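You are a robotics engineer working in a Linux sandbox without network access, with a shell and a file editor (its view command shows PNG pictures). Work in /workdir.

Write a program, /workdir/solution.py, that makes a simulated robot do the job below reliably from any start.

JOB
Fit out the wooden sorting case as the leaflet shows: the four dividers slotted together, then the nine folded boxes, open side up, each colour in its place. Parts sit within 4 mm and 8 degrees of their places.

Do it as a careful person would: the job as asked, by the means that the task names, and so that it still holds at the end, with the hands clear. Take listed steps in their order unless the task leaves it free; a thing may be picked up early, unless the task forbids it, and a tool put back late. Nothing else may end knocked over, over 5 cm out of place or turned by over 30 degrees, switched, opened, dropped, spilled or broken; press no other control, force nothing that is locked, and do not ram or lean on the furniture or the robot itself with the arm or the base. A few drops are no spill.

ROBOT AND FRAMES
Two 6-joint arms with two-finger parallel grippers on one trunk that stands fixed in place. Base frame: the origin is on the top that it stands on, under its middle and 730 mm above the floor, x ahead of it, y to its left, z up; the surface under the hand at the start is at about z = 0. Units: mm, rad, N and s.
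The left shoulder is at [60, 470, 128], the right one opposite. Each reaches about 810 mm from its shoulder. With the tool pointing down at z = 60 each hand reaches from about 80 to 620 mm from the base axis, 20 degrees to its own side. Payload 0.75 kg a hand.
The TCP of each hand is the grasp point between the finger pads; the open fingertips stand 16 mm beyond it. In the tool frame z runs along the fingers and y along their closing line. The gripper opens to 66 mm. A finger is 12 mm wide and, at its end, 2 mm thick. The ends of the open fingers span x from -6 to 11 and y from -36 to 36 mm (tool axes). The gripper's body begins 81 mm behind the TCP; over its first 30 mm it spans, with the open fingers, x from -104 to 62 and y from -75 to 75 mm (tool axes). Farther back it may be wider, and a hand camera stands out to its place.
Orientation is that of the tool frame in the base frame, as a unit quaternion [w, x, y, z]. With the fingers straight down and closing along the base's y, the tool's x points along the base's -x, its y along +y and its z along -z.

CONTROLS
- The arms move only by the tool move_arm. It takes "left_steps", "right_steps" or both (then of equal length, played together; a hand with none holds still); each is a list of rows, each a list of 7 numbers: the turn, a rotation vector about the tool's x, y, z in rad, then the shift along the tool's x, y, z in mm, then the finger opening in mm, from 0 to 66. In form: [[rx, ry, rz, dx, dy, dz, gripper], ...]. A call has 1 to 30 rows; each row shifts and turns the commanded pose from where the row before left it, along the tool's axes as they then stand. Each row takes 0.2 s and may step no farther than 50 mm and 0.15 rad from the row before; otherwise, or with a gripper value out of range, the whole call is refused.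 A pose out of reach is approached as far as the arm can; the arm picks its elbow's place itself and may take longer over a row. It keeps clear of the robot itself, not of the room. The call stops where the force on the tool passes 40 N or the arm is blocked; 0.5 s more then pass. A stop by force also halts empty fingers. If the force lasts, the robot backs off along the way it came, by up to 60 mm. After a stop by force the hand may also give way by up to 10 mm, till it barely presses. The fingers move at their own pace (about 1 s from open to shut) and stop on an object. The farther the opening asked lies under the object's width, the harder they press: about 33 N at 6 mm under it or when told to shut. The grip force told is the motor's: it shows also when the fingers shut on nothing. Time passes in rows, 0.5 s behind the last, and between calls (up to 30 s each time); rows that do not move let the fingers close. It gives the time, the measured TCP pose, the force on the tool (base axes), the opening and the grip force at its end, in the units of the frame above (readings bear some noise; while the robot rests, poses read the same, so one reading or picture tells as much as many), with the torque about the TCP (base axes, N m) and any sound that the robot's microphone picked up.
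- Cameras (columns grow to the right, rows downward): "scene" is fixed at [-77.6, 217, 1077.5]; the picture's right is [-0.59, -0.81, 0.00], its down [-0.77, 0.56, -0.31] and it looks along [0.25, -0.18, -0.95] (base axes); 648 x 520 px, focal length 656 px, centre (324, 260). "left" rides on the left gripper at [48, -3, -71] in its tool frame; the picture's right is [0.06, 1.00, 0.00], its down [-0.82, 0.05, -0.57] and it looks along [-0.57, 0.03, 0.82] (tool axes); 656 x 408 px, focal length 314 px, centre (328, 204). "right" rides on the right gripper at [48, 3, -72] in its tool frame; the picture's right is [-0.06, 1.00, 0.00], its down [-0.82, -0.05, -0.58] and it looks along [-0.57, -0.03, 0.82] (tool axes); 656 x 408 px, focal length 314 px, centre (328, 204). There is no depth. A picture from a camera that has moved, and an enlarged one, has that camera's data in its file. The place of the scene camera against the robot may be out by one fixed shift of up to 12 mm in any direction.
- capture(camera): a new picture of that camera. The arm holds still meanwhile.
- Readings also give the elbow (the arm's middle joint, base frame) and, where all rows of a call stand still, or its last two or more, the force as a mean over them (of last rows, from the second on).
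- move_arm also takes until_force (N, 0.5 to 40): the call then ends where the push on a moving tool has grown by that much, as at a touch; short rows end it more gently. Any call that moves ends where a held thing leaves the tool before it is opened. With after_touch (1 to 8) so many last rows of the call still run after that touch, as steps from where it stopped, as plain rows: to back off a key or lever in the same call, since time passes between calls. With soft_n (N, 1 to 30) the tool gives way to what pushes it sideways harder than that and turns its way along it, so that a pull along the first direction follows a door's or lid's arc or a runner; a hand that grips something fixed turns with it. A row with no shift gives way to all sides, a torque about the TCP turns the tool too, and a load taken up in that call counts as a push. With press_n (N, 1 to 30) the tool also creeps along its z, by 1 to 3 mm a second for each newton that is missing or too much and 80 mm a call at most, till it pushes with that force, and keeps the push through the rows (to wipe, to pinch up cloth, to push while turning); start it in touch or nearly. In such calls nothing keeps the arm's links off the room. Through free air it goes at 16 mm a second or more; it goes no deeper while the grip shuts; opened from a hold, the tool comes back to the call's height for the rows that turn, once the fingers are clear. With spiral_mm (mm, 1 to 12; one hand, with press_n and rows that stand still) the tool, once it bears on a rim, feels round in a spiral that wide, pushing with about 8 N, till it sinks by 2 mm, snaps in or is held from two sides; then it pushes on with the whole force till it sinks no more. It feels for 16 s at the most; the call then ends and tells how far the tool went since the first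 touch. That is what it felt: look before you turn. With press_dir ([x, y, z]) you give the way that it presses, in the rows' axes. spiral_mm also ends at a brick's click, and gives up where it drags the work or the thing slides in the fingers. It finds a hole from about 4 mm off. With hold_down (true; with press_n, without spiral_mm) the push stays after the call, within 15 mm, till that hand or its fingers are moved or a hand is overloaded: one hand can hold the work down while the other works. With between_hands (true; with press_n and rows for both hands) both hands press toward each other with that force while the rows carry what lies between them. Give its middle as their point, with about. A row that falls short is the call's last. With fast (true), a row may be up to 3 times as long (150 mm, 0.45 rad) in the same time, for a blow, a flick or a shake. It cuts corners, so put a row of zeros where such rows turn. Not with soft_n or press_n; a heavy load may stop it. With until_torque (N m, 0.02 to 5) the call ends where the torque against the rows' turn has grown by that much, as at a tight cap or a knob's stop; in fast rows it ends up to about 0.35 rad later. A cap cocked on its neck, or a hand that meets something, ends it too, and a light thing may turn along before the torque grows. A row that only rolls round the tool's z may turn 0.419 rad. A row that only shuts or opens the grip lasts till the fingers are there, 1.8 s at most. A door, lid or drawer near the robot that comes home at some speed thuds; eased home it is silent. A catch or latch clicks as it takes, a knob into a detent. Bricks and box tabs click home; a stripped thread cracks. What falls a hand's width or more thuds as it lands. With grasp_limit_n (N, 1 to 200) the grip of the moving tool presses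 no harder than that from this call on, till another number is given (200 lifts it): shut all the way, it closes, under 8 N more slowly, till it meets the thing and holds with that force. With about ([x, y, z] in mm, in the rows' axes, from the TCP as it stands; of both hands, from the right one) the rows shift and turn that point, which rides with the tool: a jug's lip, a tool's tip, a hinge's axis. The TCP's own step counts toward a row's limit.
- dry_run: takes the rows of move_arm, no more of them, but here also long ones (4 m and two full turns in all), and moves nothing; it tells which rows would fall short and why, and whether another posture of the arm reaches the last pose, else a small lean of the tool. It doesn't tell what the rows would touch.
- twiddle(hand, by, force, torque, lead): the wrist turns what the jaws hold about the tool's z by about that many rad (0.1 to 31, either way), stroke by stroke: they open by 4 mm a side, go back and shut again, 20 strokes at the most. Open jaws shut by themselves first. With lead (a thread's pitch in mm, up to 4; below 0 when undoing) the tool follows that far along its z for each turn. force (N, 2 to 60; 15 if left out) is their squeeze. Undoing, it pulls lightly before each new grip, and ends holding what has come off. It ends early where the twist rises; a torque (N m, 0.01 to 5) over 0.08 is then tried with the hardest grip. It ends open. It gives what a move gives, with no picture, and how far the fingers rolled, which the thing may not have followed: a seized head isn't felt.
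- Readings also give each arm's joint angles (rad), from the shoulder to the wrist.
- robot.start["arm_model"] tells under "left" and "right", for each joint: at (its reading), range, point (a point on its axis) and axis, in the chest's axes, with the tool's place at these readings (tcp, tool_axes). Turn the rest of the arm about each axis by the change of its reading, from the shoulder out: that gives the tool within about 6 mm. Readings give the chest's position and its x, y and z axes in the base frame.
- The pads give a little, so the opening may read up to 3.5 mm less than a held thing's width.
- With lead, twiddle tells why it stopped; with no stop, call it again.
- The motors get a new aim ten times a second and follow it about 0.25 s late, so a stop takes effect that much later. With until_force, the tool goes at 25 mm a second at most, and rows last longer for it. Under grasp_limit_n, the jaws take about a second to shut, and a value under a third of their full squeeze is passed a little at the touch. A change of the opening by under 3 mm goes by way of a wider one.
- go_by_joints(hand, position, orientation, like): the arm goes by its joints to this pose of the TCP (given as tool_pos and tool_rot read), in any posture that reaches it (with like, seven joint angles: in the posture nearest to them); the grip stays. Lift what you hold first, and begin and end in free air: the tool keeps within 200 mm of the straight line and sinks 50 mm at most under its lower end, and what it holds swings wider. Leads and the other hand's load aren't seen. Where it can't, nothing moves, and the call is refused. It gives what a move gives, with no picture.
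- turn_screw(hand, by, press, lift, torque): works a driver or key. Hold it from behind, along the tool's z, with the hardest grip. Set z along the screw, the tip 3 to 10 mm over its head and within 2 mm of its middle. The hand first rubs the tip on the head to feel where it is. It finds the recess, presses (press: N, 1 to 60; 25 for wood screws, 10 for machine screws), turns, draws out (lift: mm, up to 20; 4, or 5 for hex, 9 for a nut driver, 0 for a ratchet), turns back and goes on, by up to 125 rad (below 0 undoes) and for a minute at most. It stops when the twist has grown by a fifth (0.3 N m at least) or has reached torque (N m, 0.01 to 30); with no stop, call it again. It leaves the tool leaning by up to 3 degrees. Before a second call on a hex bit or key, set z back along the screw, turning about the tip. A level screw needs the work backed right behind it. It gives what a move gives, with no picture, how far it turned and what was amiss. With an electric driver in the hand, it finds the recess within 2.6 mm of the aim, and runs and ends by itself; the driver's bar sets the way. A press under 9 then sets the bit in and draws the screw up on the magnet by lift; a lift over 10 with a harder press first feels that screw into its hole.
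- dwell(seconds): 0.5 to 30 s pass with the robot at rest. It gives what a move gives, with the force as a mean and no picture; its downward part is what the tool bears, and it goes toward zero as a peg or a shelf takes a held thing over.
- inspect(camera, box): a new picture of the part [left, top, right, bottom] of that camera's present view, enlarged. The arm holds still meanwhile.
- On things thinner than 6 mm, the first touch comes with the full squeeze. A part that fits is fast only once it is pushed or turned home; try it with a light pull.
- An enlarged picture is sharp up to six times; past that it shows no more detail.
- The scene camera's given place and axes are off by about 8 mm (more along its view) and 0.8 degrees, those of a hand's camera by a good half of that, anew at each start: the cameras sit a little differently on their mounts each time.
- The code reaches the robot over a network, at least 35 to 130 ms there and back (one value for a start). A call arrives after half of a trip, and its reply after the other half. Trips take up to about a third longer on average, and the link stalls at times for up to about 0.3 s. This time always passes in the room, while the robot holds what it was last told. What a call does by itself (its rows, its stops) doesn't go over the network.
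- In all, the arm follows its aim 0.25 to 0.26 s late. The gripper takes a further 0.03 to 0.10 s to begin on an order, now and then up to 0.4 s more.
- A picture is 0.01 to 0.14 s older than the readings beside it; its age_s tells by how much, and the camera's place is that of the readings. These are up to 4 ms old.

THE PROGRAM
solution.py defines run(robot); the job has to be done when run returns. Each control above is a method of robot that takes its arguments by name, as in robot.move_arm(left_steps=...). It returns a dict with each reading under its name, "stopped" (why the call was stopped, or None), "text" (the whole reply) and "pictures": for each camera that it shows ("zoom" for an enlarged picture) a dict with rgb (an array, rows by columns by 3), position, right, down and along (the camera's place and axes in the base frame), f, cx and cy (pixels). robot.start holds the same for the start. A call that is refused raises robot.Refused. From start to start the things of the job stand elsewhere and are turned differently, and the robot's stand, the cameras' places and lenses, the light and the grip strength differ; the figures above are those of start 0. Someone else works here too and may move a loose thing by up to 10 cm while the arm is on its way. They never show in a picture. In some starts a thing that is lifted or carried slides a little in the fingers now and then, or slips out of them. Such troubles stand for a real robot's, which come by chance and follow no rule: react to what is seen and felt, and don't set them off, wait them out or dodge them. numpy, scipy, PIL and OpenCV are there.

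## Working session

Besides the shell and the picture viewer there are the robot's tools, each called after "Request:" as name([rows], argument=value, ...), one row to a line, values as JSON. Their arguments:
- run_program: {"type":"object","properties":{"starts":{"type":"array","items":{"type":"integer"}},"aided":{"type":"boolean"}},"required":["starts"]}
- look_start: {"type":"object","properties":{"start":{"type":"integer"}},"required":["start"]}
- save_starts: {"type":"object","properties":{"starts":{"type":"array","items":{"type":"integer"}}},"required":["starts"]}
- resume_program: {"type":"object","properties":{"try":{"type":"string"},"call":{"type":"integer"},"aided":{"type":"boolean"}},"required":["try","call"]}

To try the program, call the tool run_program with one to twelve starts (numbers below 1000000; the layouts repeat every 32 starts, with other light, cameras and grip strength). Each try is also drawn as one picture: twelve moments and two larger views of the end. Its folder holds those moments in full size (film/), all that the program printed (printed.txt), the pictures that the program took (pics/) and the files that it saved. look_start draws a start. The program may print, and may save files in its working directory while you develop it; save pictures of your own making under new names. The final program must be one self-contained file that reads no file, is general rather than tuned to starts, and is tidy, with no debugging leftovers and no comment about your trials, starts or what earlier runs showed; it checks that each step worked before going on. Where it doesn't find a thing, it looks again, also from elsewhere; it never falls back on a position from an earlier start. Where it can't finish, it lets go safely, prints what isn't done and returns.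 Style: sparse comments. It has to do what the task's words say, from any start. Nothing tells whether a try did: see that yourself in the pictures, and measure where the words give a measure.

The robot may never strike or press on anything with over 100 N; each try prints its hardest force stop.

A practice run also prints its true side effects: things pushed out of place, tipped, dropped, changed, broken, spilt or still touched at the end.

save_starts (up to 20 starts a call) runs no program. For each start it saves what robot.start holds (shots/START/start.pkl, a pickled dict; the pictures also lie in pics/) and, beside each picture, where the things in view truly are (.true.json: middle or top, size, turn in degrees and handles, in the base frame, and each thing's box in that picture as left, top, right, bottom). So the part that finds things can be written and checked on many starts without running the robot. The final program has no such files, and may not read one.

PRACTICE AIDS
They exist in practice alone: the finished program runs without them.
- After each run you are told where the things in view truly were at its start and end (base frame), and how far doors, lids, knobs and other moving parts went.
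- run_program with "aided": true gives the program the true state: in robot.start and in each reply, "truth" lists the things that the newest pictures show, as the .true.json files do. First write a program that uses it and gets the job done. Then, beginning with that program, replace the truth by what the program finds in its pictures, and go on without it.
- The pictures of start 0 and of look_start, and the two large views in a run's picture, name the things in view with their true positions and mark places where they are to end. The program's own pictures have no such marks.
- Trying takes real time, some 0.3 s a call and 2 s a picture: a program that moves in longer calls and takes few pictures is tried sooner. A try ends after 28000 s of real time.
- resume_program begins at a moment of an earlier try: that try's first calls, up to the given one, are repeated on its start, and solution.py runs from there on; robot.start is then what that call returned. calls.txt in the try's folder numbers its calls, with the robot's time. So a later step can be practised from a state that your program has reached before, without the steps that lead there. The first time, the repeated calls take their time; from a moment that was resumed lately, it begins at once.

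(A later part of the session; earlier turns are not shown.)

```bash
cd /workdir && cat src/60_world.py src/65_calib.py src/70_eyes.py
```

```text
# ---------------------------------------------------------------- the table and the ways across it

class World:
    """The arms and the things, as far as they are known."""

    def __init__(self, robot):
        self.robot = robot
        self.arms = [Arm(robot, side) for side in ("left", "right")]
        self.scene = Scene(robot.start["pictures"]["scene"])
        self.case, self.mat = Thing("case", case_shape()), Thing("mat", mat_shape())
        self.leaflet = Thing("leaflet", leaflet_shape())
        self.strips = [Thing(colour + " divider", strip_shape(colour)) for colour in ("dark", "dark", "white", "white")]
        self.boxes = [Thing(colour + " box", box_shape(colour)) for row in LAYOUT for colour in row]
        self.parts = self.strips + self.boxes
        self.seats, self.strays, self.bumps, self.walls = {}, set(), [], []
        self.fixtures = [block(((-24, -24, 0), (24, 24, 400))), block(((-52, -52, 0), (52, 52, 24)))]
        for arm in self.arms:
            self.fixtures += [block(((-95, -95, 0), (95, 95, 24)), Pose(arm.shoulder * (1, 1, 0))),
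                              block(((-68, -68, 0), (68, 68, 160)), Pose(arm.shoulder * (1, 1, 0)))]

    def other(self, arm):
        return self.arms[arm is self.arms[0]]

    def put(self, thing, pose):
        """Notes a thing's pose; what is seated in the case goes with it."""
        thing.pose = pose
        self.strays.discard(thing)
        if thing is self.case:
            for part, seat in self.seats.items():
                part.pose = pose @ seat

    def seat(self, part, place):
        """Notes a part's place in the case, or with None that it has none; what is in it helps to find the case."""
        self.seats.pop(part, None)
        if place:
            self.seats[part] = place
            self.put(part, self.case.pose @ place)
        grid = self.strips if all(strip in self.seats for strip in self.strips) else []
        self.case.shape = case_shape(" ".join(["wood"] + [seated.shape.colour for seated in self.seats]),
                                     [self.seats[strip] @ edge for strip in grid for edge in strip.shape.edges
                                      if edge[:, 2].min() > STRIP_HIGH / 2 - 0.1])

    def things(self, skip=()):
        return [t for t in [self.case, self.leaflet] + self.parts if t.pose and t not in skip]

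    def obstacles(self, skip=()):
        return self.things(skip) + self.fixtures + self.bumps + self.walls

    def ground(self, points):
        """The height of the mat or the table under each point."""
        if not self.mat.pose:
            return np.full(points.shape[:-1], MAT_TOP)
        return MAT_TOP * np.all(np.abs(self.mat.pose.inv() @ points)[..., :2] < self.mat.shape.bounds[1, :2], axis=-1)

    def lying(self, part, pose):
        """The nearest pose in which a part lies flat on the ground."""
        R = squared_to(pose.R, UP)
        return Pose((*pose.p[:2], self.ground(pose.p) + np.abs(R[2]) @ part.shape.bounds[1]), R)

    def room(self, arm, path, width, obstacles, laden=True):
        """The arm's clearance from these obstacles at each of the joint readings; all but the fingers need more."""
        points = np.array([arm.body(q, width, laden) for q in path])
        flat = points.reshape(-1, 3)
        room = np.full(len(flat), 150.0)
        low, high = flat.min(0) - 100, flat.max(0) + 100
        for thing in obstacles:
            ends = thing.corners()
            if np.all(ends.max(0) > low) and np.all(ends.min(0) < high):
                near = np.all((flat > ends.min(0) - 100) & (flat < ends.max(0) + 100), axis=1)
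                if near.any():
                    room[near] = np.minimum(room[near], thing.gaps(flat[near]))
        room = room.reshape(len(path), -1)
        room[:, -BULKY_POINTS:] -= 8
        return room.min(1)

    def clearance(self, arm, path, width=None):
        obstacles = self.obstacles([a.held for a in self.arms]) + [block(((-900, -900, -99), (900, 900, MAT_TOP)))]
        return self.room(arm, path, arm.width if width is None else width, obstacles)

    def apart(self, arm, path):
        """The arm's clearance from the other one."""
        other = self.other(arm)
        fingers = block(((-24, -other.width / 2 - 25, -81), (33, other.width / 2 + 25, 17)), other.pose)
        return self.room(arm, path, arm.width, other.limbs() + [fingers] + [other.held] * bool(other.held))


def densify(arm, path, step):
    dense = [path[0]]
    for a, b in zip(path, path[1:]):
        count = int(max(norm(arm.tool(b).p - arm.tool(a).p), 150 * np.abs(b - a).max()) / step) + 1
        dense += [a + (b - a) * (k + 1) / count for k in range(count)]
    return dense


def effort(a, b):
    return norm((np.asarray(a) - b) * (1.5, 1.5, 1.2, 0.7, 0.7, 0.45))


class Pilot:
    """Moves the arms through free air."""

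    def __init__(self, world):
        self.world = world
        self.chance = np.random.default_rng(0)

    def routes(self, arm, goal):
        start, end = arm.pose, arm.true(goal)
        yield arm.line(start, end, 40)
        yield [goal]
        for height in (25, 60, 120, 200):
            top = min(start.p[2], end.p[2]) + height
            a, b = (pose.raised(max(top - pose.p[2], 0)) for pose in (start, end))
            ends = [arm.joints_for(a), arm.joints_for(b)]
            if all(q is not None for q in ends):
                across = arm.line(a, b, 40)
                yield across and ends[:1] + across + [goal]
                yield ends + [goal]
        for spread in np.linspace(0.15, 0.7, 40):
            detour = self.chance.normal(size=6) * spread * (0.7, 0.7, 0.7, 0.5, 0.5, 1.0) - (0, spread / 2, 0, 0, 0, 0)
            shares = (0.5,) if spread < 0.3 else (0.1, 0.9)
            yield [np.clip(arm.q + (goal - arm.q) * s + detour, *JOINT_RANGE.T) for s in shares] + [goal]

    def is_clear(self, arm, dense, room, margin):
        """The margin may be short at the ends only, and has to grow away from them."""
        run = np.r_[0, np.cumsum(norm(np.diff([arm.tool(q).p for q in dense], axis=0)))]
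        return np.all(room >= np.minimum(margin, np.minimum(room[0] + 0.1 * run, room[-1] + 0.1 * (run[-1] - run)) - 2))

    def travel(self, arm, goal, margin=18, may_ask=True):
        """Takes the arm to these joint readings; the other arm makes way if it has to."""
        world = self.world
        may_ask = may_ask and not world.other(arm).busy
        if may_ask and world.apart(arm, [goal])[0] < 35:
            self.park(world.other(arm))
        blocked = 0
        for route in self.routes(arm, goal):
            if not route:
                continue
            dense = densify(arm, [arm.q] + route, 22)
            if not self.is_clear(arm, dense, world.clearance(arm, dense), margin):
                continue
            if self.is_clear(arm, dense, world.apart(arm, dense), 35):
                return self.follow(arm, route)
            blocked += 1
            if may_ask and blocked > 2:
                break
        if not (may_ask and blocked):
            raise Trouble(f"no clear way for the {arm.side} arm")
        self.park(world.other(arm))
        return self.travel(arm, goal, margin, False)

    def follow(self, arm, route):
        if not arm.aim_known:
            arm.resync()
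        stopped = arm.play(route)
        if stopped:
            raise Trouble(f"the {arm.side} arm was stopped on its way: {stopped}")

    def settle(self, arm, pose, tolerance, tries=4):
        """Eases the tool down to a pose, again and again till the fingertips, or the corners of what they hold,
        land within a tolerance along their own axes. The misses correct the aim."""
        q = arm.joints_for(pose)
        if q is None:
            raise Trouble(f"the {arm.side} arm does not reach")
        frame, points = (arm.hold, corners(arm.held.shape.bounds)) if arm.held else (Pose(FINGERTIP), np.zeros(3))
        for _ in range(tries):
            self.follow(arm, [q + BACK_OFF * share for share in (1, 1, 0.5, 0.2, 0.07, 0)])
            miss = arm.tool(arm.q).minus(arm.tool(q))
            arm.aim = arm.solve(arm.tool(arm.aim).nudged(miss * (0.8 if norm(miss[:3]) > 3.5 else 0.35)))
            if np.all(np.abs((pose @ frame).inv() @ arm.pose @ frame @ points - points) < tolerance):
                break

    def slide(self, arm, pose, step=8):
        """Goes straight to a pose, slowly at both ends; tells why it stopped early, if it did."""
        path = arm.line(arm.pose, pose, step)
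        if not path:
            raise Trouble(f"the {arm.side} arm does not reach")
        path.insert(0, arm.q + (path[0] - arm.q) * 0.25)
        path[-1:] = [path[-2] + (path[-1] - path[-2]) * share for share in (0.65, 1)]
        return arm.play(path)

    def park(self, arm):
        self.travel(arm, arm.joints_for(Pose((270, arm.shoulder[1], 260), DOWN)), may_ask=False)

    def viewpoints(self, arm, target, distances, slopes):
        """Joint readings at which the target shows in the part of the picture that the fingers leave free."""
        found = []
        for distance, slope in itertools.product(distances, slopes):
            for bearing in np.arange(1 if slope == 90 else 12) * 30 * DEG:
                turn = rot_z(bearing) @ rot_y((90 - slope) * DEG)
                for spin in np.arange(12) * 30 * DEG:
                    camera = Pose(target + turn[:, 2] * distance, turn @ DOWN @ rot_z(spin) @ rot_x(-19 * DEG))
                    q = arm.joints_for(camera @ arm.mount.inv())
                    if q is not None and q[2] > 0.55:
                        found.append(q)
        return found


# ---------------------------------------------------------------- calibration

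def cross_matrix(v):
    return np.cross(np.eye(3), v)


class Calibration:
    """Finds the errors of each arm's foot, joints and camera mount from sightings of the case and the fingers."""

    DOUBT = np.r_[sigmas(1.5, (0.35, 0.35, 0.01)), np.array([1.2, 0.6, 0.6, 2.5, 1.0, 3.0]) * DEG, sigmas(4, 0.35)]

    def __init__(self, world):
        self.world, self.errors = world, np.zeros((2, 18))
        self.sightings, self.mounts, self.misfits = [], {}, np.zeros(0)

    def columns(self, arm):
        first = 18 * self.world.arms.index(arm)
        return slice(first, first + 18)

    def jacobian(self, arm, q):
        """How the camera moves against the case with all errors, and with the case's own place."""
        tool = arm.true(q)
        eye = tool @ arm.mount.p
        J = np.zeros((6, 39))
        own = J[:, self.columns(arm)]
        own[:, :6] = np.eye(6)
        own[:3, 3:6] = -cross_matrix(eye - arm.shoulder)
        own[:, 6:12] = arm.jacobian(q + arm.offsets, eye)
        own[:3, 12:15] = own[3:, 15:] = tool.R
        J[0, 36] = J[1, 37] = -1
        J[:, 38] = -np.r_[np.cross(UP, eye - self.world.case.pose.p), UP]
        return J

    @staticmethod
    def weight(match, slack):
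        return np.linalg.inv(np.linalg.inv(match.information[6:, 6:] + np.diag(sigmas(50, 10) ** -2)) + np.diag(slack ** 2))

    def add_case(self, match):
        view, case = match.views[0], self.world.case
        case.pose = case.pose or level(*match.pose.p[:2], MAT_TOP, match.pose.yaw)
        self.sightings.append((view.owner, view.q, match.pose.inv() @ view.pose, self.weight(match, sigmas(0.3, 0.05))))

    def add_fingers(self, match):
        self.mounts[match.views[0].owner] = match.views[0].pose, self.weight(match, sigmas(0.15, 0.05))

    def solve(self):
        case, prior = self.world.case, np.r_[self.DOUBT, self.DOUBT, 1e3, 1e3, 10] ** -2.0
        for tolerance in (1e6, 1e4, 300, 50, 30, 30):
            H, b, misfits = np.diag(prior), -prior * np.r_[self.errors.ravel(), 0, 0, 0], []
            for arm, q, camera, weight in self.sightings:
                J, off = self.jacobian(arm, q), (case.pose @ camera).minus(arm.true(q) @ arm.mount)
                misfits.append(off @ weight @ off)
                weighted = J.T @ weight / (1 + misfits[-1] / tolerance)
                H, b = H + weighted @ J, b + weighted @ off
            for arm, (mount, weight) in self.mounts.items():
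                at = slice(self.columns(arm).stop - 6, self.columns(arm).stop)
                H[at, at] += weight
                b[at] += weight @ mount.minus(arm.mount)
            change = np.linalg.solve(H, b)
            self.errors += change[:36].reshape(2, 18)
            if case.pose:
                case.pose = case.pose.nudged(np.r_[change[36:38], 0, 0, 0, change[38]])
            for arm, error in zip(self.world.arms, self.errors):
                arm.base = Pose(arm.shoulder).nudged(error[:6]) @ Pose(-arm.shoulder)
                arm.offsets, arm.mount = error[6:12].copy(), CAMERA_MOUNT[arm.side].nudged(error[12:])
        self.information, self.misfits = H, np.array(misfits)


# ---------------------------------------------------------------- looking

SURVEY = np.array([[-1.32, 0.19, 1.02, 0.6, 1.73, 1.98], [-0.94, -0.33, 1.61, 0.62, 1.75, 1.82],
                   [0.4, -0.81, 1.9, -0.48, 1.65, -2.36]])
LOOSE = {"box": sigmas((12, 12, 6), (10, 10, 20)), "divider": sigmas((15, 6, 6), (0.01, 4, 4))}
NEARBY = {"box": sigmas(3, 4), "divider": sigmas((6, 3, 3), (0.01, 1.5, 1.5))}
ON_THE_MAT = sigmas((8, 8, 0.001), (1e-4, 1e-4, 3))
FINE = (3, 2, 1.5)
QUARTER = level(0, 0, 0, np.pi / 2)
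SEARCH_SPOTS = lattice(((40, -470, MAT_TOP), (500, 550, MAT_TOP)), 170)


def believable(match, more=0.0):
    fill, count = (0.6, 14) if match.thing.kind == "box" else (0.5, 22)
    return match.count >= count and match.support > 0.5 + more and match.fill > fill + more


def tilts(angle):
    return [rot(rot_z(k * np.pi / 2)[0] * angle) for k in range(4)]


def perches(part):
    """How a part may sit against its place: right in it, or else caught on the way down."""
    if part.kind == "box":
        return [Pose(), Pose(UP * STRIP_HIGH)] + [Pose(UP * 7.4, R) for R in tilts(17.6 * DEG)]
    return [Pose(UP * (a + b) / 2, rot_y((a - b) / STRIP_LENGTH[part.shape.colour]))
            for a, b in itertools.product((0, 8, STRIP_HIGH), repeat=2)]


def unrolled(pose):
    """A divider's pose, rolled onto its nearest edge or face."""
    return pose @ Pose(R=rot_x(-wrap(np.arctan2(pose.R[2, 1], pose.R[2, 2]), np.pi / 2)))


def shown_pose(match, view):
    """Where a match puts its thing if the view's camera is left where it was."""
    return view.pose @ match.views[0].pose.inv() @ match.pose


def overlap(a, b):
    return np.mean(b.gaps(a.pose @ a.shape.core) < 2) > 0.4


def quarters(pose, like):
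    """The pose of a square thing, turned by quarters so that it comes nearest to another."""
    return pose @ level(0, 0, 0, np.round((like.yaw - pose.yaw) / (np.pi / 2)) * np.pi / 2)


class Eyes:
    """Takes pictures and keeps the world's things where the pictures show them."""

    def __init__(self, world, pilot):
        self.world, self.pilot = world, pilot
        self.sights = collections.defaultdict(lambda: collections.deque(maxlen=3))
< truncated lines 322-417 >
...           match = self.sight_case(view, sigmas(25, 4), 0.77)
            if match and match.count > 80:
                calibration.add_case(match)
                calibration.solve()
                votes += match.merit - Match(match.thing.at(match.pose @ QUARTER), match.views, FIXED, SLACK, match.blockers).merit
        return votes

    def telling_view(self, calibration, arm, tried):
        """The view of the case that tells most about the arm's errors, for little travel."""
        doubt, scale = np.linalg.inv(calibration.information), 1 / sigmas(0.6, 0.1)

        def cost(q):
            J = calibration.jacobian(arm, q) * scale[:, None]
            gain = np.linalg.slogdet(np.eye(6) + J @ doubt @ J.T)[1]
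            return 1.2 * effort(q, arm.q) + 3 * max(abs(q[3]) - 0.8, 0) + 9 * sum(effort(q, old) < 0.4 for old in tried) - gain

        case = self.world.case
        return self.vantage(arm, case.pose @ case.shape.core, (240, 300), (90, 72, 55), cost, margin=60, enough=0.6)

    def get_bearings(self):
        """Calibrates both arms and finds everything; tells whether the sightings of the case agree."""
        world, calibration, views, votes = self.world, Calibration(self.world), [], 0
        for thing in [world.case] + world.parts:
            thing.pose = None
        for arm in world.arms:
            self.pilot.park(world.other(arm))
            own = self.survey(arm)
            arm.gains = white_balance(own)
            fingers = self.sight_fingers(own)
            if fingers.support > 0.88:
                calibration.add_fingers(fingers)
                calibration.solve()
                arm.doubt = 0.014
            votes += self.calibrate(calibration, own)
            views += own
        if not world.case.pose:
            return False
        self.find_room(views)
        for arm in world.arms[::-1]:
            tried = []
            while len(tried) < 10 and sum(sighting[0] is arm for sighting in calibration.sightings) < 7:
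                tried.append(self.telling_view(calibration, arm, tried))
                self.pilot.travel(arm, tried[-1], 45)
                votes += self.calibrate(calibration, [self.look(arm)])
            self.pilot.park(arm)
        if votes < 0:
            world.case.pose = world.case.pose @ QUARTER
        self.find_room(views)
        self.place_scene()
        for part in world.boxes + world.strips:
            self.find(part, views)
        self.find_bumps(views)
        return all(sum(s[0] is arm and misfit < 60 for s, misfit in zip(calibration.sightings, calibration.misfits)) >= 5
                   for arm in world.arms)

    def place_scene(self):
        scene, case = self.world.scene, self.world.case
        scene.gains = white_balance([self.look(scene)])
        view = self.look(scene, case.pose @ corners(case.shape.bounds * 1.4))
        match = self.sight_case(view, sigmas(12, 0.8), 0.7)
        if match:
            scene.pose = case.pose @ match.pose.inv() @ match.views[0].pose

    def find_room(self, views):
        """The mat, the leaflet and the walls."""
        world = self.world
        for view in views:
            view.place()
        place = fused_place(views, "mat", MAT_TOP, MAT_PATTERN)
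        if place:
            mat = Match(world.mat.at(place.raised(-MAT_TOP)), views, sigmas((10, 10, 0.1), (0.01, 0.01, 2)),
                        sigmas(1, 0.2), world.things(), (14, 8, 4), ())
            world.mat.pose = mat.pose
        place = fused_place(views, "white", MAT_TOP, LEAFLET_PATTERN)
        if place:
            sheet = world.leaflet.at(place @ Pose((0, 0, 4), rot_y(-LEAFLET_SLOPE)))
            world.leaflet.pose = Match(sheet, views, sigmas((4, 12, 8), (2, 2, 1)), sigmas(1, 0.2), (), (14, 8, 4), ()).pose
        world.walls = [block(((285, -900, 0), (500, 900, 900)), world.mat.pose)] if world.mat.pose else []
        for side in (-1, 1):
            for y in side * np.arange(570, 800, 8):
                line = lattice(((-60, y, 0), (500, y, 0)), 8)
                table = np.concatenate([view.sample(view.like("wood mat"), line) for view in views])
                if len(table) > 20 and table.mean() < 0.3:
                    world.walls.append(block(np.sort([(-900, y, 0), (900, y + side * 200, 900)], 0)))
                    break

    def find_bumps(self, views):
        """The small wooden holders on the mat."""
        world, found, seen = self.world, 0, 0
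        for view in views:
            wood, shown, grid = from_above(view, view.like("wood"), MAT_TOP + 4, 3.0)
            found, seen = found + wood, seen + shown
        _, _, stats, centres = cv2.connectedComponentsWithStats((found > 0.4 * seen + 0.1).astype(np.uint8))
        places = [grid[0, 0] * (1, 1, 0) + (3 * x, 3 * y, MAT_TOP) for (x, y), s in zip(centres, stats)
                  if 6 < s[cv2.CC_STAT_AREA] and max(s[2:4]) < 13]
        world.bumps = [block(((-10, -10, 0), (10, 10, 6)), Pose(p)) for p in places
                       if world.ground(p) > 0 and all(thing.gaps(p[None])[0] > 12 for thing in world.things(world.strips))]

    # ------------------------------------------------------------ finding and following things

    def rests(self, part, guess):
        """The ways a part may lie at a guessed place."""
        def at(height, yaw=0.0, roll=0.0):
            return level(*guess.p[:2], ground + height, guess.yaw + yaw) @ Pose(R=rot_x(roll))

        ground = self.world.ground(guess @ corners(part.shape.bounds * (0.8, 0.8, 0))).mean()
        if part.kind == "box":
            return [at(BOX_HIGH / 2)] + [at(BOX_WIDE / 2, k * np.pi / 4, np.pi / 2) for k in range(4)]
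        return [at(STRIP_HIGH / 2), at(STRIP_THICK / 2, 0, np.pi / 2)]

    def refine(self, part, pose, views, spread, outline, edges=FINE):
        """Fits a part from a first pose, either way up."""
        blockers = self.blockers(part)
        views = [view for view in views if view.sees(pose @ part.shape.core, blockers).mean() > 0.2]
        if not views:
            return []
        pose = unrolled(pose) if part.kind == "divider" else pose
        match = Match(part.at(pose), views, spread, SLACK, blockers, outline, edges)
        turned = Match(part.at(match.pose @ Pose(R=rot_x(np.pi))), views, NEARBY[part.kind], SLACK, blockers)
        turned.strain += match.strain
        return [match, turned]

    def refine_lying(self, part, pose, views):
        """The same for a part that lies flat on the ground."""
        flat, sight = self.world.lying(part, pose), pose.p - views[0].pose.p
        flat.p[:2] += sight[:2] / sight[2] * (flat.p[2] - pose.p[2])
        upright = np.abs(flat.R[2]) > 0.5
        spread = np.where(np.r_[upright, ~upright], np.minimum(sigmas(1.5, 0.8), LOOSE[part.kind]), LOOSE[part.kind])
        return self.refine(part, flat, views, spread, (9, 5, 3)) + self.refine(part, flat, views, spread, (), (7, 4) + FINE)

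    def likeliest(self, matches, more=0.0):
        """The best believable match; lying flat and being the right way up have the benefit of the doubt."""
        def worth(match):
            off = match.pose.minus(self.world.lying(match.thing, match.pose))
            flat = abs(off[2]) < 4 and norm(off[3:]) < 3 * DEG
            favour = 0.08 * (flat + match.pose.R[2, 2]) + 0.2 * (match.fill - 1) - 0.02 * self.sunk(match.thing)
            return match.merit + match.count * favour - match.strain / 2

        return max((match for match in matches if believable(match, more)), key=worth, default=None)

    def sunk(self, part):
        """How far a part lies deeper in the ground than a measuring error explains."""
        ends = part.corners()
        return max(self.world.ground(ends).min() - ends[:, 2].min() - 1.5, 0)

    def perch(self, part, target, views):
        """Measures a part that should be in its place; tells whether it is seen in it or on it."""
        spread, outline, edges = (sigmas((2, 2, 0.3), (0.5, 0.5, 2)), (5, 3, 2, 2), ()) if part.kind == "box" else \
            (sigmas(2, (0.01, 1, 1)), (), (9, 5) + FINE)
        around = [t for t in (self.world.case, *self.world.seats) if t is not part]
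        matches = [Match(part.at(target @ perch), views, spread, sigmas(0.01, 0.001), around, outline, edges)
                   for perch in perches(part)]
        best = max(matches, key=lambda m: m.support + 0.045 * (m is matches[0]) - m.strain / 2 / max(m.count, 1))
        if believable(best):
            self.world.put(part, best.pose)
        return believable(best)

    def align(self, view):
        """The view, moved till it shows the case where that is known to be; None if the case is not there."""
        match = self.sight_case(view)
        if match and is_near(shown_pose(match, view), self.world.case.pose, 8, 3):
            return view.moved(self.world.case.pose @ match.pose.inv() @ match.views[0].pose)
        return None

    def around_case(self, pose):
        """What may hide the case's edges, were it at this pose."""
        world = self.world
        return [t.at(pose @ world.seats[t]) if t in world.seats else t for t in self.blockers(world.case)]

    def find(self, part, views):
        """Looks for a part everywhere in the views; tells whether it was found."""
        world, matches, explained = self.world, [], []
        alike = [t for t in world.things([part]) if t.shape.colour == part.shape.colour or t is world.leaflet]
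        for view in views:
            for guess in guesses(view, part, 18, alike):
                if any(norm(guess.p - g.p) < 12 and (part.kind == "box" or abs(wrap(guess.yaw - g.yaw, np.pi)) < 0.1)
                       for g in explained):
                    continue
                raised = world.case.gaps(guess @ lattice(part.shape.bounds, 30)).min() < 25
                for pose, lift in itertools.product(self.rests(part, guess), (0, 10, 22) if raised else (0,)):
                    sight = pose.p - view.pose.p
                    pose = pose.shifted(sight / sight[2] * lift)
                    match = self.likeliest(self.refine(part, pose, views, LOOSE[part.kind], (12, 7, 4)), 0.08)
                    if match and not any(overlap(match.thing, other) for other in alike):
                        matches.append(match)
                        explained.append(guess)
        if matches:
            world.put(part, self.likeliest(matches).pose)
            self.track(part, views)
        return bool(matches)

    def track(self, part, views):
        """Measures a part that should be about where it was; tells whether it is."""
        pose, loose = part.pose, LOOSE[part.kind]
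        matches = self.refine(part, pose, views, NEARBY[part.kind], ()) + \
            self.refine(part, pose, views, loose, (14, 9, 5, 3)) + self.refine_lying(part, pose, views)
        if part.kind == "box" and not self.likeliest(matches, 0.17):
            flat = self.world.lying(part, pose)
            for R in tilts(18 * DEG) + tilts(35 * DEG):
                matches += self.refine(part, Pose(flat.p + 9 * UP, flat.R @ R), views, loose, (14, 9, 5, 3))
        best = self.likeliest(matches)
        if best:
            self.world.put(part, best.pose.raised(self.sunk(best.thing)))
        return bool(best)

    def track_case(self, view):
        match = self.sight_case(view)
        if match:
            self.world.put(self.world.case, shown_pose(match, view))
        return bool(match)

    def spot(self, thing, view):
        """Looks for a thing in a view, where it was or else anywhere; tells whether it shows."""
        if thing is self.world.case:
            return self.track_case(view)
        return bool(thing.pose) and self.track(thing, [view]) or self.find(thing, [view])

    def locate(self, thing, arm=None, slopes=(90, 75, 58, 44)):
        """Looks at a thing, from new places and all over the table if need be; returns a view that shows it."""
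        def nearest(point):
            return min((a for a in self.world.arms if not a.busy), key=lambda a: norm(point - a.shoulder))

        last = thing.pose.p if thing.pose else np.zeros(3)
        view = thing.pose and self.aim_at(thing, arm or nearest(last), slopes)
        for place in sorted(SEARCH_SPOTS, key=lambda p: norm(p - last)):
            if view:
                break
            scout = nearest(place)
            self.open_wide(scout)
            with contextlib.suppress(Trouble):
                patch = place + lattice(((-100, -100, 0), (100, 100, 0)), 40)
                self.pilot.travel(scout, self.vantage(scout, patch, [340], (90, 72, 55), lambda q: effort(q, scout.q)), 25)
                view = self.spot(thing, self.look(scout)) and self.aim_at(thing, scout, slopes)
        if not view:
            raise Trouble(f"the {thing.name} is not to be seen")
        return view

    def aim_at(self, thing, arm, slopes):
        """Looks where a thing should be, from ever farther and from new sides; returns the view that shows it."""
        world, sights = self.world, self.sights[thing]
        blockers = [t for t in self.blockers(thing) if t not in world.seats] + \
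            [t for a in world.arms if a.busy for t in a.limbs()]

        def cost(q):
            sight = unit((arm.true(q) @ arm.mount).p - thing.pose.p)
            end_on = 3 * ramp(-abs(sight @ thing.pose.R[:, 1]), -0.5, -0.2) if thing.kind == "divider" else 0
            return effort(q, arm.q) + 2.5 * (1 - sight[2]) + end_on + sum(2 * ramp(sight @ old, 0.8, 0.97) for old in sights)

        self.open_wide(arm)
        points, enough = thing.pose @ (thing.shape.core * 1.1), 0.97 if thing.kind == "divider" else 0.9
        for distance in np.array([230, 320, 390]) + 50 * (thing.kind == "case"):
            with contextlib.suppress(Trouble):
                self.pilot.travel(arm, self.vantage(arm, points, [distance], slopes, cost, blockers, enough=enough), 25)
                view = self.look(arm)
                sights.append(unit(view.pose.p - thing.pose.p))
                if self.spot(thing, view):
                    return view
        return None

    def open_wide(self, arm):
        if arm.grip < OPEN:
            arm.set_grip(OPEN)

    def review(self, view, skip):
        """Notices other loose parts that a view shows to have been moved."""
        world = self.world
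        for part in world.parts:
            if part.pose and part not in skip and part not in world.seats and norm(part.pose.p - view.pose.p) < 330 \
                    and not self.shows(part, view, 13) and not self.find(part, [view]):
                world.strays.add(part)

    def shows(self, part, view, tolerance=3):
        """False if the view should show a part's colour at its place and does not."""
        near = cv2.dilate(view.like(part.shape.colour), np.ones((tolerance, tolerance)))
        shown = view.sample(near, part.pose @ part.shape.core, self.blockers(part))
        return len(shown) < 0.3 * len(part.shape.core) or shown.mean() > 0.6
```

```bash
cd /workdir && sed -n 44,155p src/70_eyes.py; cat ex/recal.py ex/fing2.py data.py
```

```text
def quarters(pose, like):
    """The pose of a square thing, turned by quarters so that it comes nearest to another."""
    return pose @ level(0, 0, 0, np.round((like.yaw - pose.yaw) / (np.pi / 2)) * np.pi / 2)


class Eyes:
    """Takes pictures and keeps the world's things where the pictures show them."""

    def __init__(self, world, pilot):
        self.world, self.pilot = world, pilot
        self.sights = collections.defaultdict(lambda: collections.deque(maxlen=3))

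    def look(self, owner, points=None):
        """A picture by an arm or the scene camera, enlarged around some points if they are given."""
        world = self.world
        camera, kind = (owner, View) if owner is world.scene else (self.preview(owner, owner.q), HandView)
        if points is None:
            picture = world.robot.capture(camera=owner.side)["pictures"][owner.side]
        else:
            uv, size = camera.project(points)[0], np.array(camera.size[::-1])
            middle, half = (uv.min(0) + uv.max(0)) / 2, np.maximum(np.ptp(uv, axis=0) / 2 + 12, 50)
            box = np.r_[np.clip(middle - half, 0, size - 60), np.clip(middle + half, 60, size)]
            picture = world.robot.inspect(camera=owner.side, box=box.round().tolist())["pictures"]["zoom"]
        return kind(owner, picture, [limb for arm in world.arms if arm is not owner for limb in arm.limbs() + arm.fingers()])

    def close_up(self, owner):
        """An enlarged picture of the case and of what is held over it."""
        ends = self.world.case.corners()
        held = [arm.held.corners() + 10 * UP for arm in self.world.arms if arm.held]
        return self.look(owner, np.vstack([ends, ends + 22 * UP, *held]))

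    def preview(self, arm, q):
        camera = Camera(arm.mount, HAND_LENS, HAND_PICTURE)
        camera.hide(finger_pieces(arm.width), 6)
        camera.pose = arm.true(q) @ arm.mount
        return camera

    def blockers(self, thing):
        return self.world.things([thing]) + self.world.fixtures

    def vantage(self, arm, points, distances, slopes, cost, blockers=(), margin=35, enough=0.9):
        """The cheapest clear joint readings from which the camera sees enough of some points."""
        camera, best = self.preview(arm, arm.q), (0.4 * enough, None)
        for q in sorted(self.pilot.viewpoints(arm, points.mean(0), distances, slopes), key=cost):
            camera.pose = arm.true(q) @ arm.mount
            if camera.sees(points).mean() <= best[0]:
                continue
            share = camera.sees(points, blockers).mean()
            if share > best[0] and self.world.clearance(arm, [q])[0] > margin and \
                    (not self.world.other(arm).busy or self.world.apart(arm, [q])[0] > 55):
                best = share, q
                if share >= enough:
                    break
        if best[1] is None:
            raise Trouble(f"the {arm.side} camera finds no place to look from")
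        return best[1]

    # ------------------------------------------------------------ getting its bearings

    def survey(self, arm):
        views = []
        for q in SURVEY * (1 if arm.shoulder[1] > 0 else np.array([-1, 1, 1, -1, 1, -1])):
            self.pilot.travel(arm, q)
            views.append(self.look(arm))
        return views

    def sight_fingers(self, views):
        """The camera's mount, from the fingers' outline in the brightest of several pictures."""
        view = views[0].moved(CAMERA_MOUNT[views[0].owner.side])
        view.rgb, view.free = np.max([v.rgb for v in views], 0), np.ones_like(view.free)
        fingers = Thing("fingers", fingers_shape(view.width), Pose())
        return max((Match(fingers, [view.moved(view.pose.shifted(shift))], FIXED, sigmas(6, 0.4), edges=(14, 8, 4, 2, 1.5))
                    for shift in lattice(((-8, -8, -8), (8, 8, 8)), 4)), key=lambda match: match.merit - match.strain / 2)

    def sight_case(self, view, slack=sigmas(2, 0.3), least=0.62):
        """Fits the case in a view, where it was or else anywhere; None if it doesn't show clearly enough."""
        case = self.world.case

        def fit(pose, start, outline, edges):
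            return Match(case.at(pose), [start], ON_THE_MAT, slack, self.around_case(pose), outline, edges + FINE)

        def best_of(matches):
            return max(matches, key=lambda m: m.merit + 0.08 * m.count * (m in stayed) - m.strain / 2, default=None)

        def unsure(match):
            return not match or match.support < least + 0.17

        known = [level(*case.pose.p[:2], MAT_TOP, case.pose.yaw)] if case.pose else []
        stayed = [fit(place, view, (), edges) for place in known for edges in ((), (9, 5))]
        best = best_of(stayed)
        if unsure(best):
            places = [level(*guess.p[:2], MAT_TOP, guess.yaw) for guess in guesses(view, case, MAT_TOP + CASE_RIM - 4)]
            places = [quarters(place, case.pose or place) for place in places] + known
            best = best_of(stayed + [fit(place, view, *reaches) for place in places
                                     for reaches in (((30, 20, 20, 12, 12, 6), (4,)), ((), (12, 8, 5)))])
        for _ in range(2):
            if best and unsure(best):
                best = best_of([best] + [fit(best.pose @ Pose(shift), best.views[0], (), (7, 5))
                                         for shift in lattice(((-8, -8, 0), (8, 8, 0)), 8)])
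        return best if best and best.support > least and best.count > 50 else None

    def calibrate(self, calibration, views):
        """Adds what some views show of the case; returns how strongly they confirm where its deep grooves are."""
        votes = 0
        for view in views:
            view.place()
            match = self.sight_case(view, sigmas(25, 4), 0.77)
            if match and match.count > 80:
                calibration.add_case(match)
                calibration.solve()
import sys; sys.path.insert(0,'.')
from data import *
import lib
def replay(d,n=None,verbose=True):
    st,P=load(d);j=Job(Stub(st));w=j.world;e=j.eyes;cal=Calibration(w)
    S=pickle.load(open(d+'/states.pkl','rb'))
    if n is None:
        import re
        n=int(re.search(r' p(\d+) cpu\d+ get_bearings',open(d+'/trace.txt').read())[1])+1
    def view(i):
        p=P[i]
        for a in w.arms:a.read(p['last'])
        v=mkview(w,p);v.index=i;return v
    V=[];M={}
    sc=e.sight_case
    def spy(v,*a):
        m=sc(v,*a);M[v.index]=m if m and m.count>80 else None;return m
    e.sight_case=spy
    for k,arm in enumerate(w.arms):
        own=[view(3*k+i) for i in range(3)];arm.gains=white_balance(own);f=e.sight_fingers(own)
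        if verbose:print('fingers',f.support,f.views[0].pose.minus(CAMERA_MOUNT[arm.side])*[1,1,1,57.3,57.3,57.3])
        if f.support>.7:cal.add_fingers(f);cal.solve();arm.doubt=.014
        e.calibrate(cal,own);V+=own
    e.find_room(V)
    for i in range(6,n):
        if P[i]['side']=='scene':continue
        v=view(i);e.calibrate(cal,[v]);V.append(v)
    if verbose:
        ok=[i for i in M if M[i]]
        for i,s,mf in zip(ok,cal.sightings,cal.misfits):
            arm,q,cam,W=s;off=(w.case.pose@cam).minus(arm.true(q)@arm.mount)
            print(i,arm.side,'s%.2f n%d'%(M[i].support,M[i].count),'misfit %.0f'%mf,off*[1,1,1,57.3,57.3,57.3],'q',q)
        print('missing',[i for i in M if not M[i]])
        for er in cal.errors:print('base',er[:3],er[3:6]/DEG,'joints',er[6:12]/DEG,'mount',er[12:15],er[15:]/DEG)
    return j,cal,V,M
if __name__=='__main__':
    for d in sys.argv[1:]:print(d);replay('runs/'+d)
import sys; sys.path.insert(0,'.')
from data import *
ims=[]
for d in sys.argv[1:]:
    w,V=views('runs/'+d,lambda i,p:i<6);j=Job(Stub(load('runs/'+d)[0]))
    for k in (0,1):
        own=V[3*k:3*k+3];f=j.eyes.sight_fingers(own);v=f.views[0]
        print(d,k,'%.2f'%f.support,f.count,'%.1f'%f.strain,own[0].width,v.pose.minus(CAMERA_MOUNT[v.arm.side])*[1,1,1,57.3,57.3,57.3])
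        if f.support<.95:
            v.raw=np.clip(v.rgb,0,255).astype(np.uint8);ims.append(draw(v,[f.thing],scale=2))
if ims:Image.fromarray(np.vstack(ims[:2])).save('o.png')
from lib import *
import pickle,glob,json
from PIL import Image
from plot import show,plot
np.set_printoptions(precision=2,suppress=True,linewidth=200)
class Stub:
    Refused=Exception
    def __init__(s,start):
        s.start=start;start['pictures']['scene'].setdefault('rgb',np.zeros((520,648,3)))
def mkview(w,p):
    rgb(p['pic'])
    owner=w.scene if p['side']=='scene' else w.arms[p['side']=='right']
    v=(View if owner is w.scene else HandView)(owner,p['pic'],[l for a in w.arms if a is not owner for l in a.limbs()+a.fingers()])
    v.raw=p['pic'].pop('rgb');return v
def load(d):
    """start reply, and per picture: (call, side, picture, last readings, truth)"""
    log=pickle.load(open(d+'/log.pkl','rb'));last=log[0][2];out=[]
    fs=sorted(glob.glob(d+'/pics/*.png'),key=lambda f:int(f.split('/')[-1].split('_')[0]));fs=[f for f in fs if '/000_' not in f]
    for i,(n,kw,r) in enumerate(log):
        if isinstance(r,str):continue
        if 'left_width' in r:last=r
        if n in('capture','inspect'):
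            k=kw['camera'] if n=='capture' else 'zoom'
            p=dict(r['pictures'][k]);p['file']=fs[len(out)]
            out.append(dict(call=i,side=kw['camera'],pic=p,last=last,truth=r.get('truth')))
    return log[0][2],out
def rgb(p):
    p['rgb']=np.array(Image.open(p['file']).convert('RGB'));return p['rgb']
def views(d,sel=None):
    st,P=load(d);w=World(Stub(st));V=[]
    for i,p in enumerate(P):
        if sel is not None and not sel(i,p):continue
        for a in w.arms:a.read(p['last'])
        v=mkview(w,p);v.truth=p['truth'];v.index=i;v.call=p['call'];V.append(v)
    return w,V
def draw(v,things,im=None,blockers=(),scale=1,col=(0,255,0)):
    im=cv2.resize(v.raw,None,fx=scale,fy=scale,interpolation=cv2.INTER_CUBIC) if im is None else im
    for t in things:
        P=t.pose@t.shape.samples(2.)[0];P=P[v.sees(P,[t,*blockers])]
        for u in v.project(P)[0]*scale:im[int(u[1]),int(u[0])]=col
    return im
def truth_case(v):
    for t in v.truth:
        if t['name']=='wooden sorting case':return level(*t['centre'][:2],9,t['yaw']*DEG+np.pi/2*CASE_K)
CASE_K=0
def vs_truth(t,truth):
    c=[x for x in truth if x['name'].split()[0]==t.name.split()[0] and ('divider' in x['name'])==(t.kind=='divider')]
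    if not c or not t.pose:return '%s: --'%t.name
    x=min(c,key=lambda x:norm(t.pose.p-x['centre']));tilt=np.arccos(t.pose.R[2,2])/DEG
    return '%s %s yaw%.0f tilt%.0f/%d'%(t.name[:8],(t.pose.p-x['centre']).round().astype(int),wrap(t.pose.yaw/DEG-x['yaw'],90),tilt,x['tilt'])
def restore(d,key,job=None):
    """a Job with the world as it was just before picture `key` (or at 'end' / 't<call>')"""
    S=pickle.load(open(d+'/states.pkl','rb'))[key];log=pickle.load(open(d+'/log.pkl','rb'))
    j=Job(Stub(log[0][2]));w=j.world;T=[w.case,w.mat,w.leaflet]+w.parts;P=lambda p:p and Pose(*p)
    for t,p in zip(T,S['poses']):t.pose=P(p)
    for k,v in S['seats'].items():w.seat(T[k],P(v))
    if 'scene' in S:w.scene.pose,w.scene.gains=P(S['scene'][0]),S['scene'][1];w.walls=[block(b,P(p)) for b,p in S['walls']]
    w.bumps=[block(((-10,-10,0),(10,10,6)),Pose(p)) for p in S['bumps']]
    for a,s in zip(w.arms,S['arms']):
        a.base,a.mount,a.hold=P(s['base']),P(s['mount']),P(s['hold']);a.held=s['held'] and T[s['held']]
        for k in('offsets','doubt','gains','q','width','busy','span'):setattr(a,k,s[k])
    return j
def at_pic(d,i,P=None):
    j=restore(d,i);return j,mkview(j.world,(P or load(d)[1])[i])
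```

```bash
cd /workdir && cat src/80_hands.py
```

```text
# ---------------------------------------------------------------- picking up and putting down

HOVER = 65.0
SQUEEZE = {"box": 8, "divider": 14}
Grasp = collections.namedtuple("Grasp", "pose span opening cost")
Plan = collections.namedtuple("Plan", "cost arm grasp target")


def cheapest(plans):
    return min(filter(None, plans), key=lambda plan: plan.cost, default=None)


def tool_at(tip, R):
    return Pose(tip, R) @ Pose(-FINGERTIP)


def lifted(pose, height):
    """The tool drawn back upward in the plane of its pads."""
    across = pose.R[:, 1]
    return pose.shifted(unit(UP - across * across[2]) * height)


def centred(hold):
    """The fingers centre a part between them and turn it square to them."""
    return Pose(hold.p * (1, 0, 1), squared_to(hold.R, np.array([0, 1, 0])))


def box_grasps(leans):
    return [Grasp(tool_at((0, 0, 4 if abs(lean) < 30 else 0), rot_z(k * np.pi / 2) @ DOWN @ rot_y(lean * DEG)),
                  BOX_WIDE, opening, abs(lean) / 20 + (OPEN - opening) / 6)
            for k in range(4) for lean in leans for opening in (OPEN, 59)]


def edge_grasps(roll=0.0, leans=(0, -18, 18)):
    """Across a divider's thickness, from its upper edge or, rolled by pi, from its lower one."""
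    return [Grasp(Pose(R=rot_x(roll)) @ tool_at((along, 0, abs(lean) / 10 - 3.5), rot_z(k * np.pi) @ DOWN @ rot_y(lean * DEG)),
                  STRIP_THICK, 16, abs(lean) / 15 + abs(abs(along) - (52 if roll else 0)) / 18)
            for k in range(2) for lean in leans for along in (0, -13, 13, -52, 52)]


def face_grasps():
    """Across the width of a divider that lies flat, off its middle so that the other hand can take it there."""
    return [Grasp(tool_at((along, -2.5 * side, 0),
                          rot_x(-side * np.pi / 2) @ rot_z(k * np.pi) @ DOWN @ rot_y(lean * DEG)),
                  STRIP_HIGH, 30, abs(lean) / 8 + abs(abs(along) - 52) / 15)
            for side in (-1, 1) for k in range(2) for lean in (0, -15, 15) for along in (-72, -52, 52, 72)]


def is_upright(pose):
    return pose.R[2, 2] > 0.75


def grasps_for(part, pose):
    if part.kind == "box":
        return box_grasps((0, -12, 12, -24, 24) if is_upright(pose) else (-45, 45, -135, 135))
    return edge_grasps() if is_upright(pose) else face_grasps() + edge_grasps(np.pi)


class Hands:
    def __init__(self, world, pilot, eyes):
        self.world, self.pilot, self.eyes = world, pilot, eyes

    def awkwardness(self, arm, pose, width, part):
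        """What it costs to come down to a tool pose; infinite if it cannot be done."""
        if pose.R[2, 2] > -0.55:
            return np.inf
        path = []
        for height in (HOVER, 0, 8, 18, 35):
            q = arm.joints_for(lifted(pose, height))
            if q is None or q[2] < 0.52 or (path and np.abs(q - path[0]).max() > 0.6):
                return np.inf
            path.append(q)
        world, q = self.world, np.array(path)
        room = world.room(arm, path, width, world.obstacles([part]), False).min()
        if room < -4 or arm.body(path[1], width, False)[-BULKY_POINTS:, 2].min() < MAT_TOP + 8:
            return np.inf
        return 2 * ramp(-room, -9, 1) + 4 * ramp(-room, -1, 4) + 3 * ramp(-q[:, 2].min(), -0.95, -0.52) + \
            ramp(q[:, 2].max(), 2.4, 2.8) + ramp(np.abs(q[:, 5]).max(), 2.5, 2.95)

    def place_cost(self, arm, part, hold, span, target):
        return self.awkwardness(arm, target @ hold.inv(), span + 4, part)

    def plan(self, part, pose, targets):
        """The best way for an arm to take a part from this pose to one of the targets, if there is one."""
        best = Plan(np.inf, None, None, None)
        for grasp, arm in itertools.product(sorted(grasps_for(part, pose), key=lambda g: g.cost), self.world.arms):
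            if grasp.cost < best.cost:
                taking = grasp.cost + self.awkwardness(arm, pose @ grasp.pose, grasp.opening, part)
                for target in targets:
                    cost = taking + (0.1 * norm(rotvec(target.R @ pose.R.T)) if target else 0)
                    if target and cost < best.cost:
                        cost += self.place_cost(arm, part, grasp.pose.inv(), grasp.span, target)
                    if cost < best.cost:
                        best = Plan(cost, arm, grasp, target)
        return best if best.arm else None

    def pick(self, part, planner):
        """Goes over a part, measures it there and takes it; planner(part) gives the plan for where it now lies."""
        world, pilot, eyes = self.world, self.pilot, self.eyes
        views = []
        for _ in range(5):
            plan = planner(part)
            if part.kind == "divider" and not views:
                views = [eyes.locate(part, plan.arm)]
                plan = planner(part)
            arm, before = plan.arm, part.pose
            eyes.open_wide(arm)
            pilot.travel(arm, arm.joints_for(lifted(part.pose @ plan.grasp.pose, HOVER)))
            view = eyes.look(arm)
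            if not eyes.track(part, [v for v in views if v.owner is arm] + [view]) or not eyes.shows(part, view):
                if not eyes.find(part, [view]):
                    eyes.locate(part, arm)
                views = []
                continue
            eyes.review(view, [part])
            strays = [stray for stray in world.strays if norm(stray.pose.p - part.pose.p) < 220]
            for stray in strays:
                eyes.locate(stray, arm)
            pose = part.pose @ plan.grasp.pose
            if not strays and is_near(part.pose, before, 15, 12) and \
                    self.awkwardness(arm, pose, plan.grasp.opening, part) < np.inf:
                arm.grip = plan.grasp.opening
                pilot.settle(arm, lifted(pose, 24), (1.5, 1.2, 3))
                self.take(arm, part, plan.grasp)
                self.withdraw(arm)
                self.check_grip(arm)
                return
        raise Trouble(f"the {part.name} could not be measured")

    def take(self, arm, part, grasp):
        arm.busy = True
        stopped = self.pilot.slide(arm, part.pose @ grasp.pose)
        if stopped:
            raise Trouble(f"the way to the {part.name} is blocked: {stopped}")
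        self.shut(arm, part, grasp.span)

    def shut(self, arm, part, span):
        hold = centred(arm.pose.inv() @ part.pose)
        arm.set_grip(0, grasp_limit_n=SQUEEZE[part.kind])
        arm.held, arm.hold, arm.span = part, hold, span
        self.world.seat(part, None)
        self.check_grip(arm)

    def grips(self, arm):
        return arm.span - min(4.5, 0.6 * arm.span) < arm.width < arm.span + 4

    def check_grip(self, arm):
        if not self.grips(arm):
            raise Trouble(f"the {arm.held.name} is not in the fingers")

    def check_hold(self, arm, views):
        """Measures how the part lies in a hand, which it may have slid or swung in; tells whether it could."""
        part, hold = arm.held, arm.hold
        spread = sigmas(5, 4) if part.kind == "box" else sigmas((8, 4, 5), (0.005, 3, 2))
        if part.kind == "divider" and len(views) == 1:
            hold, across = centred(hold), np.abs(hold.R[1]) > 0.5
            spread = np.where(np.r_[across, ~across], np.minimum(spread, sigmas(0.1, 0.05)), spread)
        near = [(Pose(), (), ()), (Pose(), (14, 8, 4), ())] + [(Pose(UP * z), (), (9, 5)) for z in (-4, 0, 4)]
        slid = [(Pose((x, 0, z)), (), (14, 9, 5)) for x in (-12, 0, 12) for z in (-8, -4, 0, 4, 8)]
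        swung = [(Pose(FINGERTIP, rot_y(angle * DEG)) @ Pose(-FINGERTIP), (14, 8, 4), (7,))
                 for angle in (-7, 7, -15, 15, -24, 24, -35, 35)]
        matches = []
        for starts in (near, slid + swung):
            matches += [Match(part.at(arm.pose @ slip @ hold), views, spread, sigmas(0.1, 0.01),
                              [self.world.case, *self.world.seats], outline, edges + FINE + (1.5, 1.5))
                        for slip, outline, edges in starts]
            best = max(filter(believable, matches), key=lambda match: match.merit, default=None)
            if best and best.support > 0.65:
                break
        if best:
            part.pose, arm.hold = best.pose, arm.pose.inv() @ best.pose
        return bool(best)

    def carry(self, arm, pose):
        """Brings the held part to a pose."""
        q = arm.joints_for(pose @ arm.hold.inv())
        if q is None:
            raise Trouble(f"the {arm.side} arm does not reach")
        self.pilot.travel(arm, q)
        self.check_grip(arm)

    def set_down(self, arm, target):
        self.carry(arm, target.raised(55))
        self.pilot.settle(arm, target.raised(20) @ arm.hold.inv(), (2.5, 2.5, 3))
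        self.pilot.slide(arm, target.raised(-0.5) @ arm.hold.inv())
        self.release(arm, 8)

    def release(self, arm, extra):
        """Opens a little, and draws the hand up."""
        arm.held = None
        arm.set_grip(min(arm.width + extra, OPEN))
        self.withdraw(arm)

    def withdraw(self, arm):
        pose = arm.pose
        for height in (HOVER, 40, 20):
            if arm.line(pose, lifted(pose, height), 10):
                self.pilot.slide(arm, lifted(pose, height), 10)
                break
        arm.busy = bool(arm.held)

    def meeting(self, giver, taker):
        """A pose of the held divider at which the taker can have it by its upper edge, and that grasp."""
        given = (giver.hold.inv() @ FINGERTIP)[0]
        grasps = [g for g in edge_grasps(leans=(0,)) if abs((g.pose @ FINGERTIP)[0] - given) > 45]
        options = []
        for x, y, yaw, roll in itertools.product((240, 310), (-70, 0, 70), np.arange(12) * 30 * DEG,
                                                 np.array([-80, -60, -45, 45, 60, 80]) * DEG):
            pose = level(x, y, 170, yaw) @ Pose(R=rot_x(roll))
            giving = [giver.joints_for(pose @ giver.hold.inv() @ Pose(-UP * back)) for back in (0, HOVER)]
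            if any(q is None for q in giving):
                continue
            for grasp in grasps:
                taking = [taker.joints_for(pose @ grasp.pose @ Pose(-UP * back)) for back in (0, HOVER)]
                if all(q is not None for q in taking):
                    joints = np.array(giving + taking)
                    slack = np.minimum(joints - JOINT_RANGE[:, 0], JOINT_RANGE[:, 1] - joints).min()
                    options.append((grasp.cost - 5 * min(slack, 0.45) + 0.3 * np.abs(joints[:, 3]).max(),
                                    pose, grasp, giving[0], taking[0]))
        for _, pose, grasp, giving, taking in sorted(options, key=lambda option: option[0]):
            if min(self.world.clearance(giver, [giving])[0], self.world.clearance(taker, [taking])[0]) > 30:
                return pose, grasp
        raise Trouble("the hands find no place to meet")

    def hand_over(self, giver):
        """Turns a divider upright by passing it to the other hand."""
        pilot, eyes, taker, part = self.pilot, self.eyes, self.world.other(giver), giver.held
        pose, grasp = self.meeting(giver, taker)
        self.carry(giver, pose)
        eyes.open_wide(taker)
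        pilot.travel(taker, taker.joints_for(pose @ grasp.pose @ Pose(-UP * HOVER)))
        if not self.check_hold(giver, [eyes.look(taker)]):
            raise Trouble(f"the {part.name} does not show in the {giver.side} hand")
        taker.grip = 26
        pilot.settle(taker, part.pose @ grasp.pose @ Pose(-UP * 35), (2, 1.5, 3))
        self.take(taker, part, grasp)
        giver.held = None
        giver.set_grip(giver.width + 16)
        pilot.slide(giver, giver.pose @ Pose(-UP * 55), 10)
        giver.busy = False
        pilot.park(giver)
```

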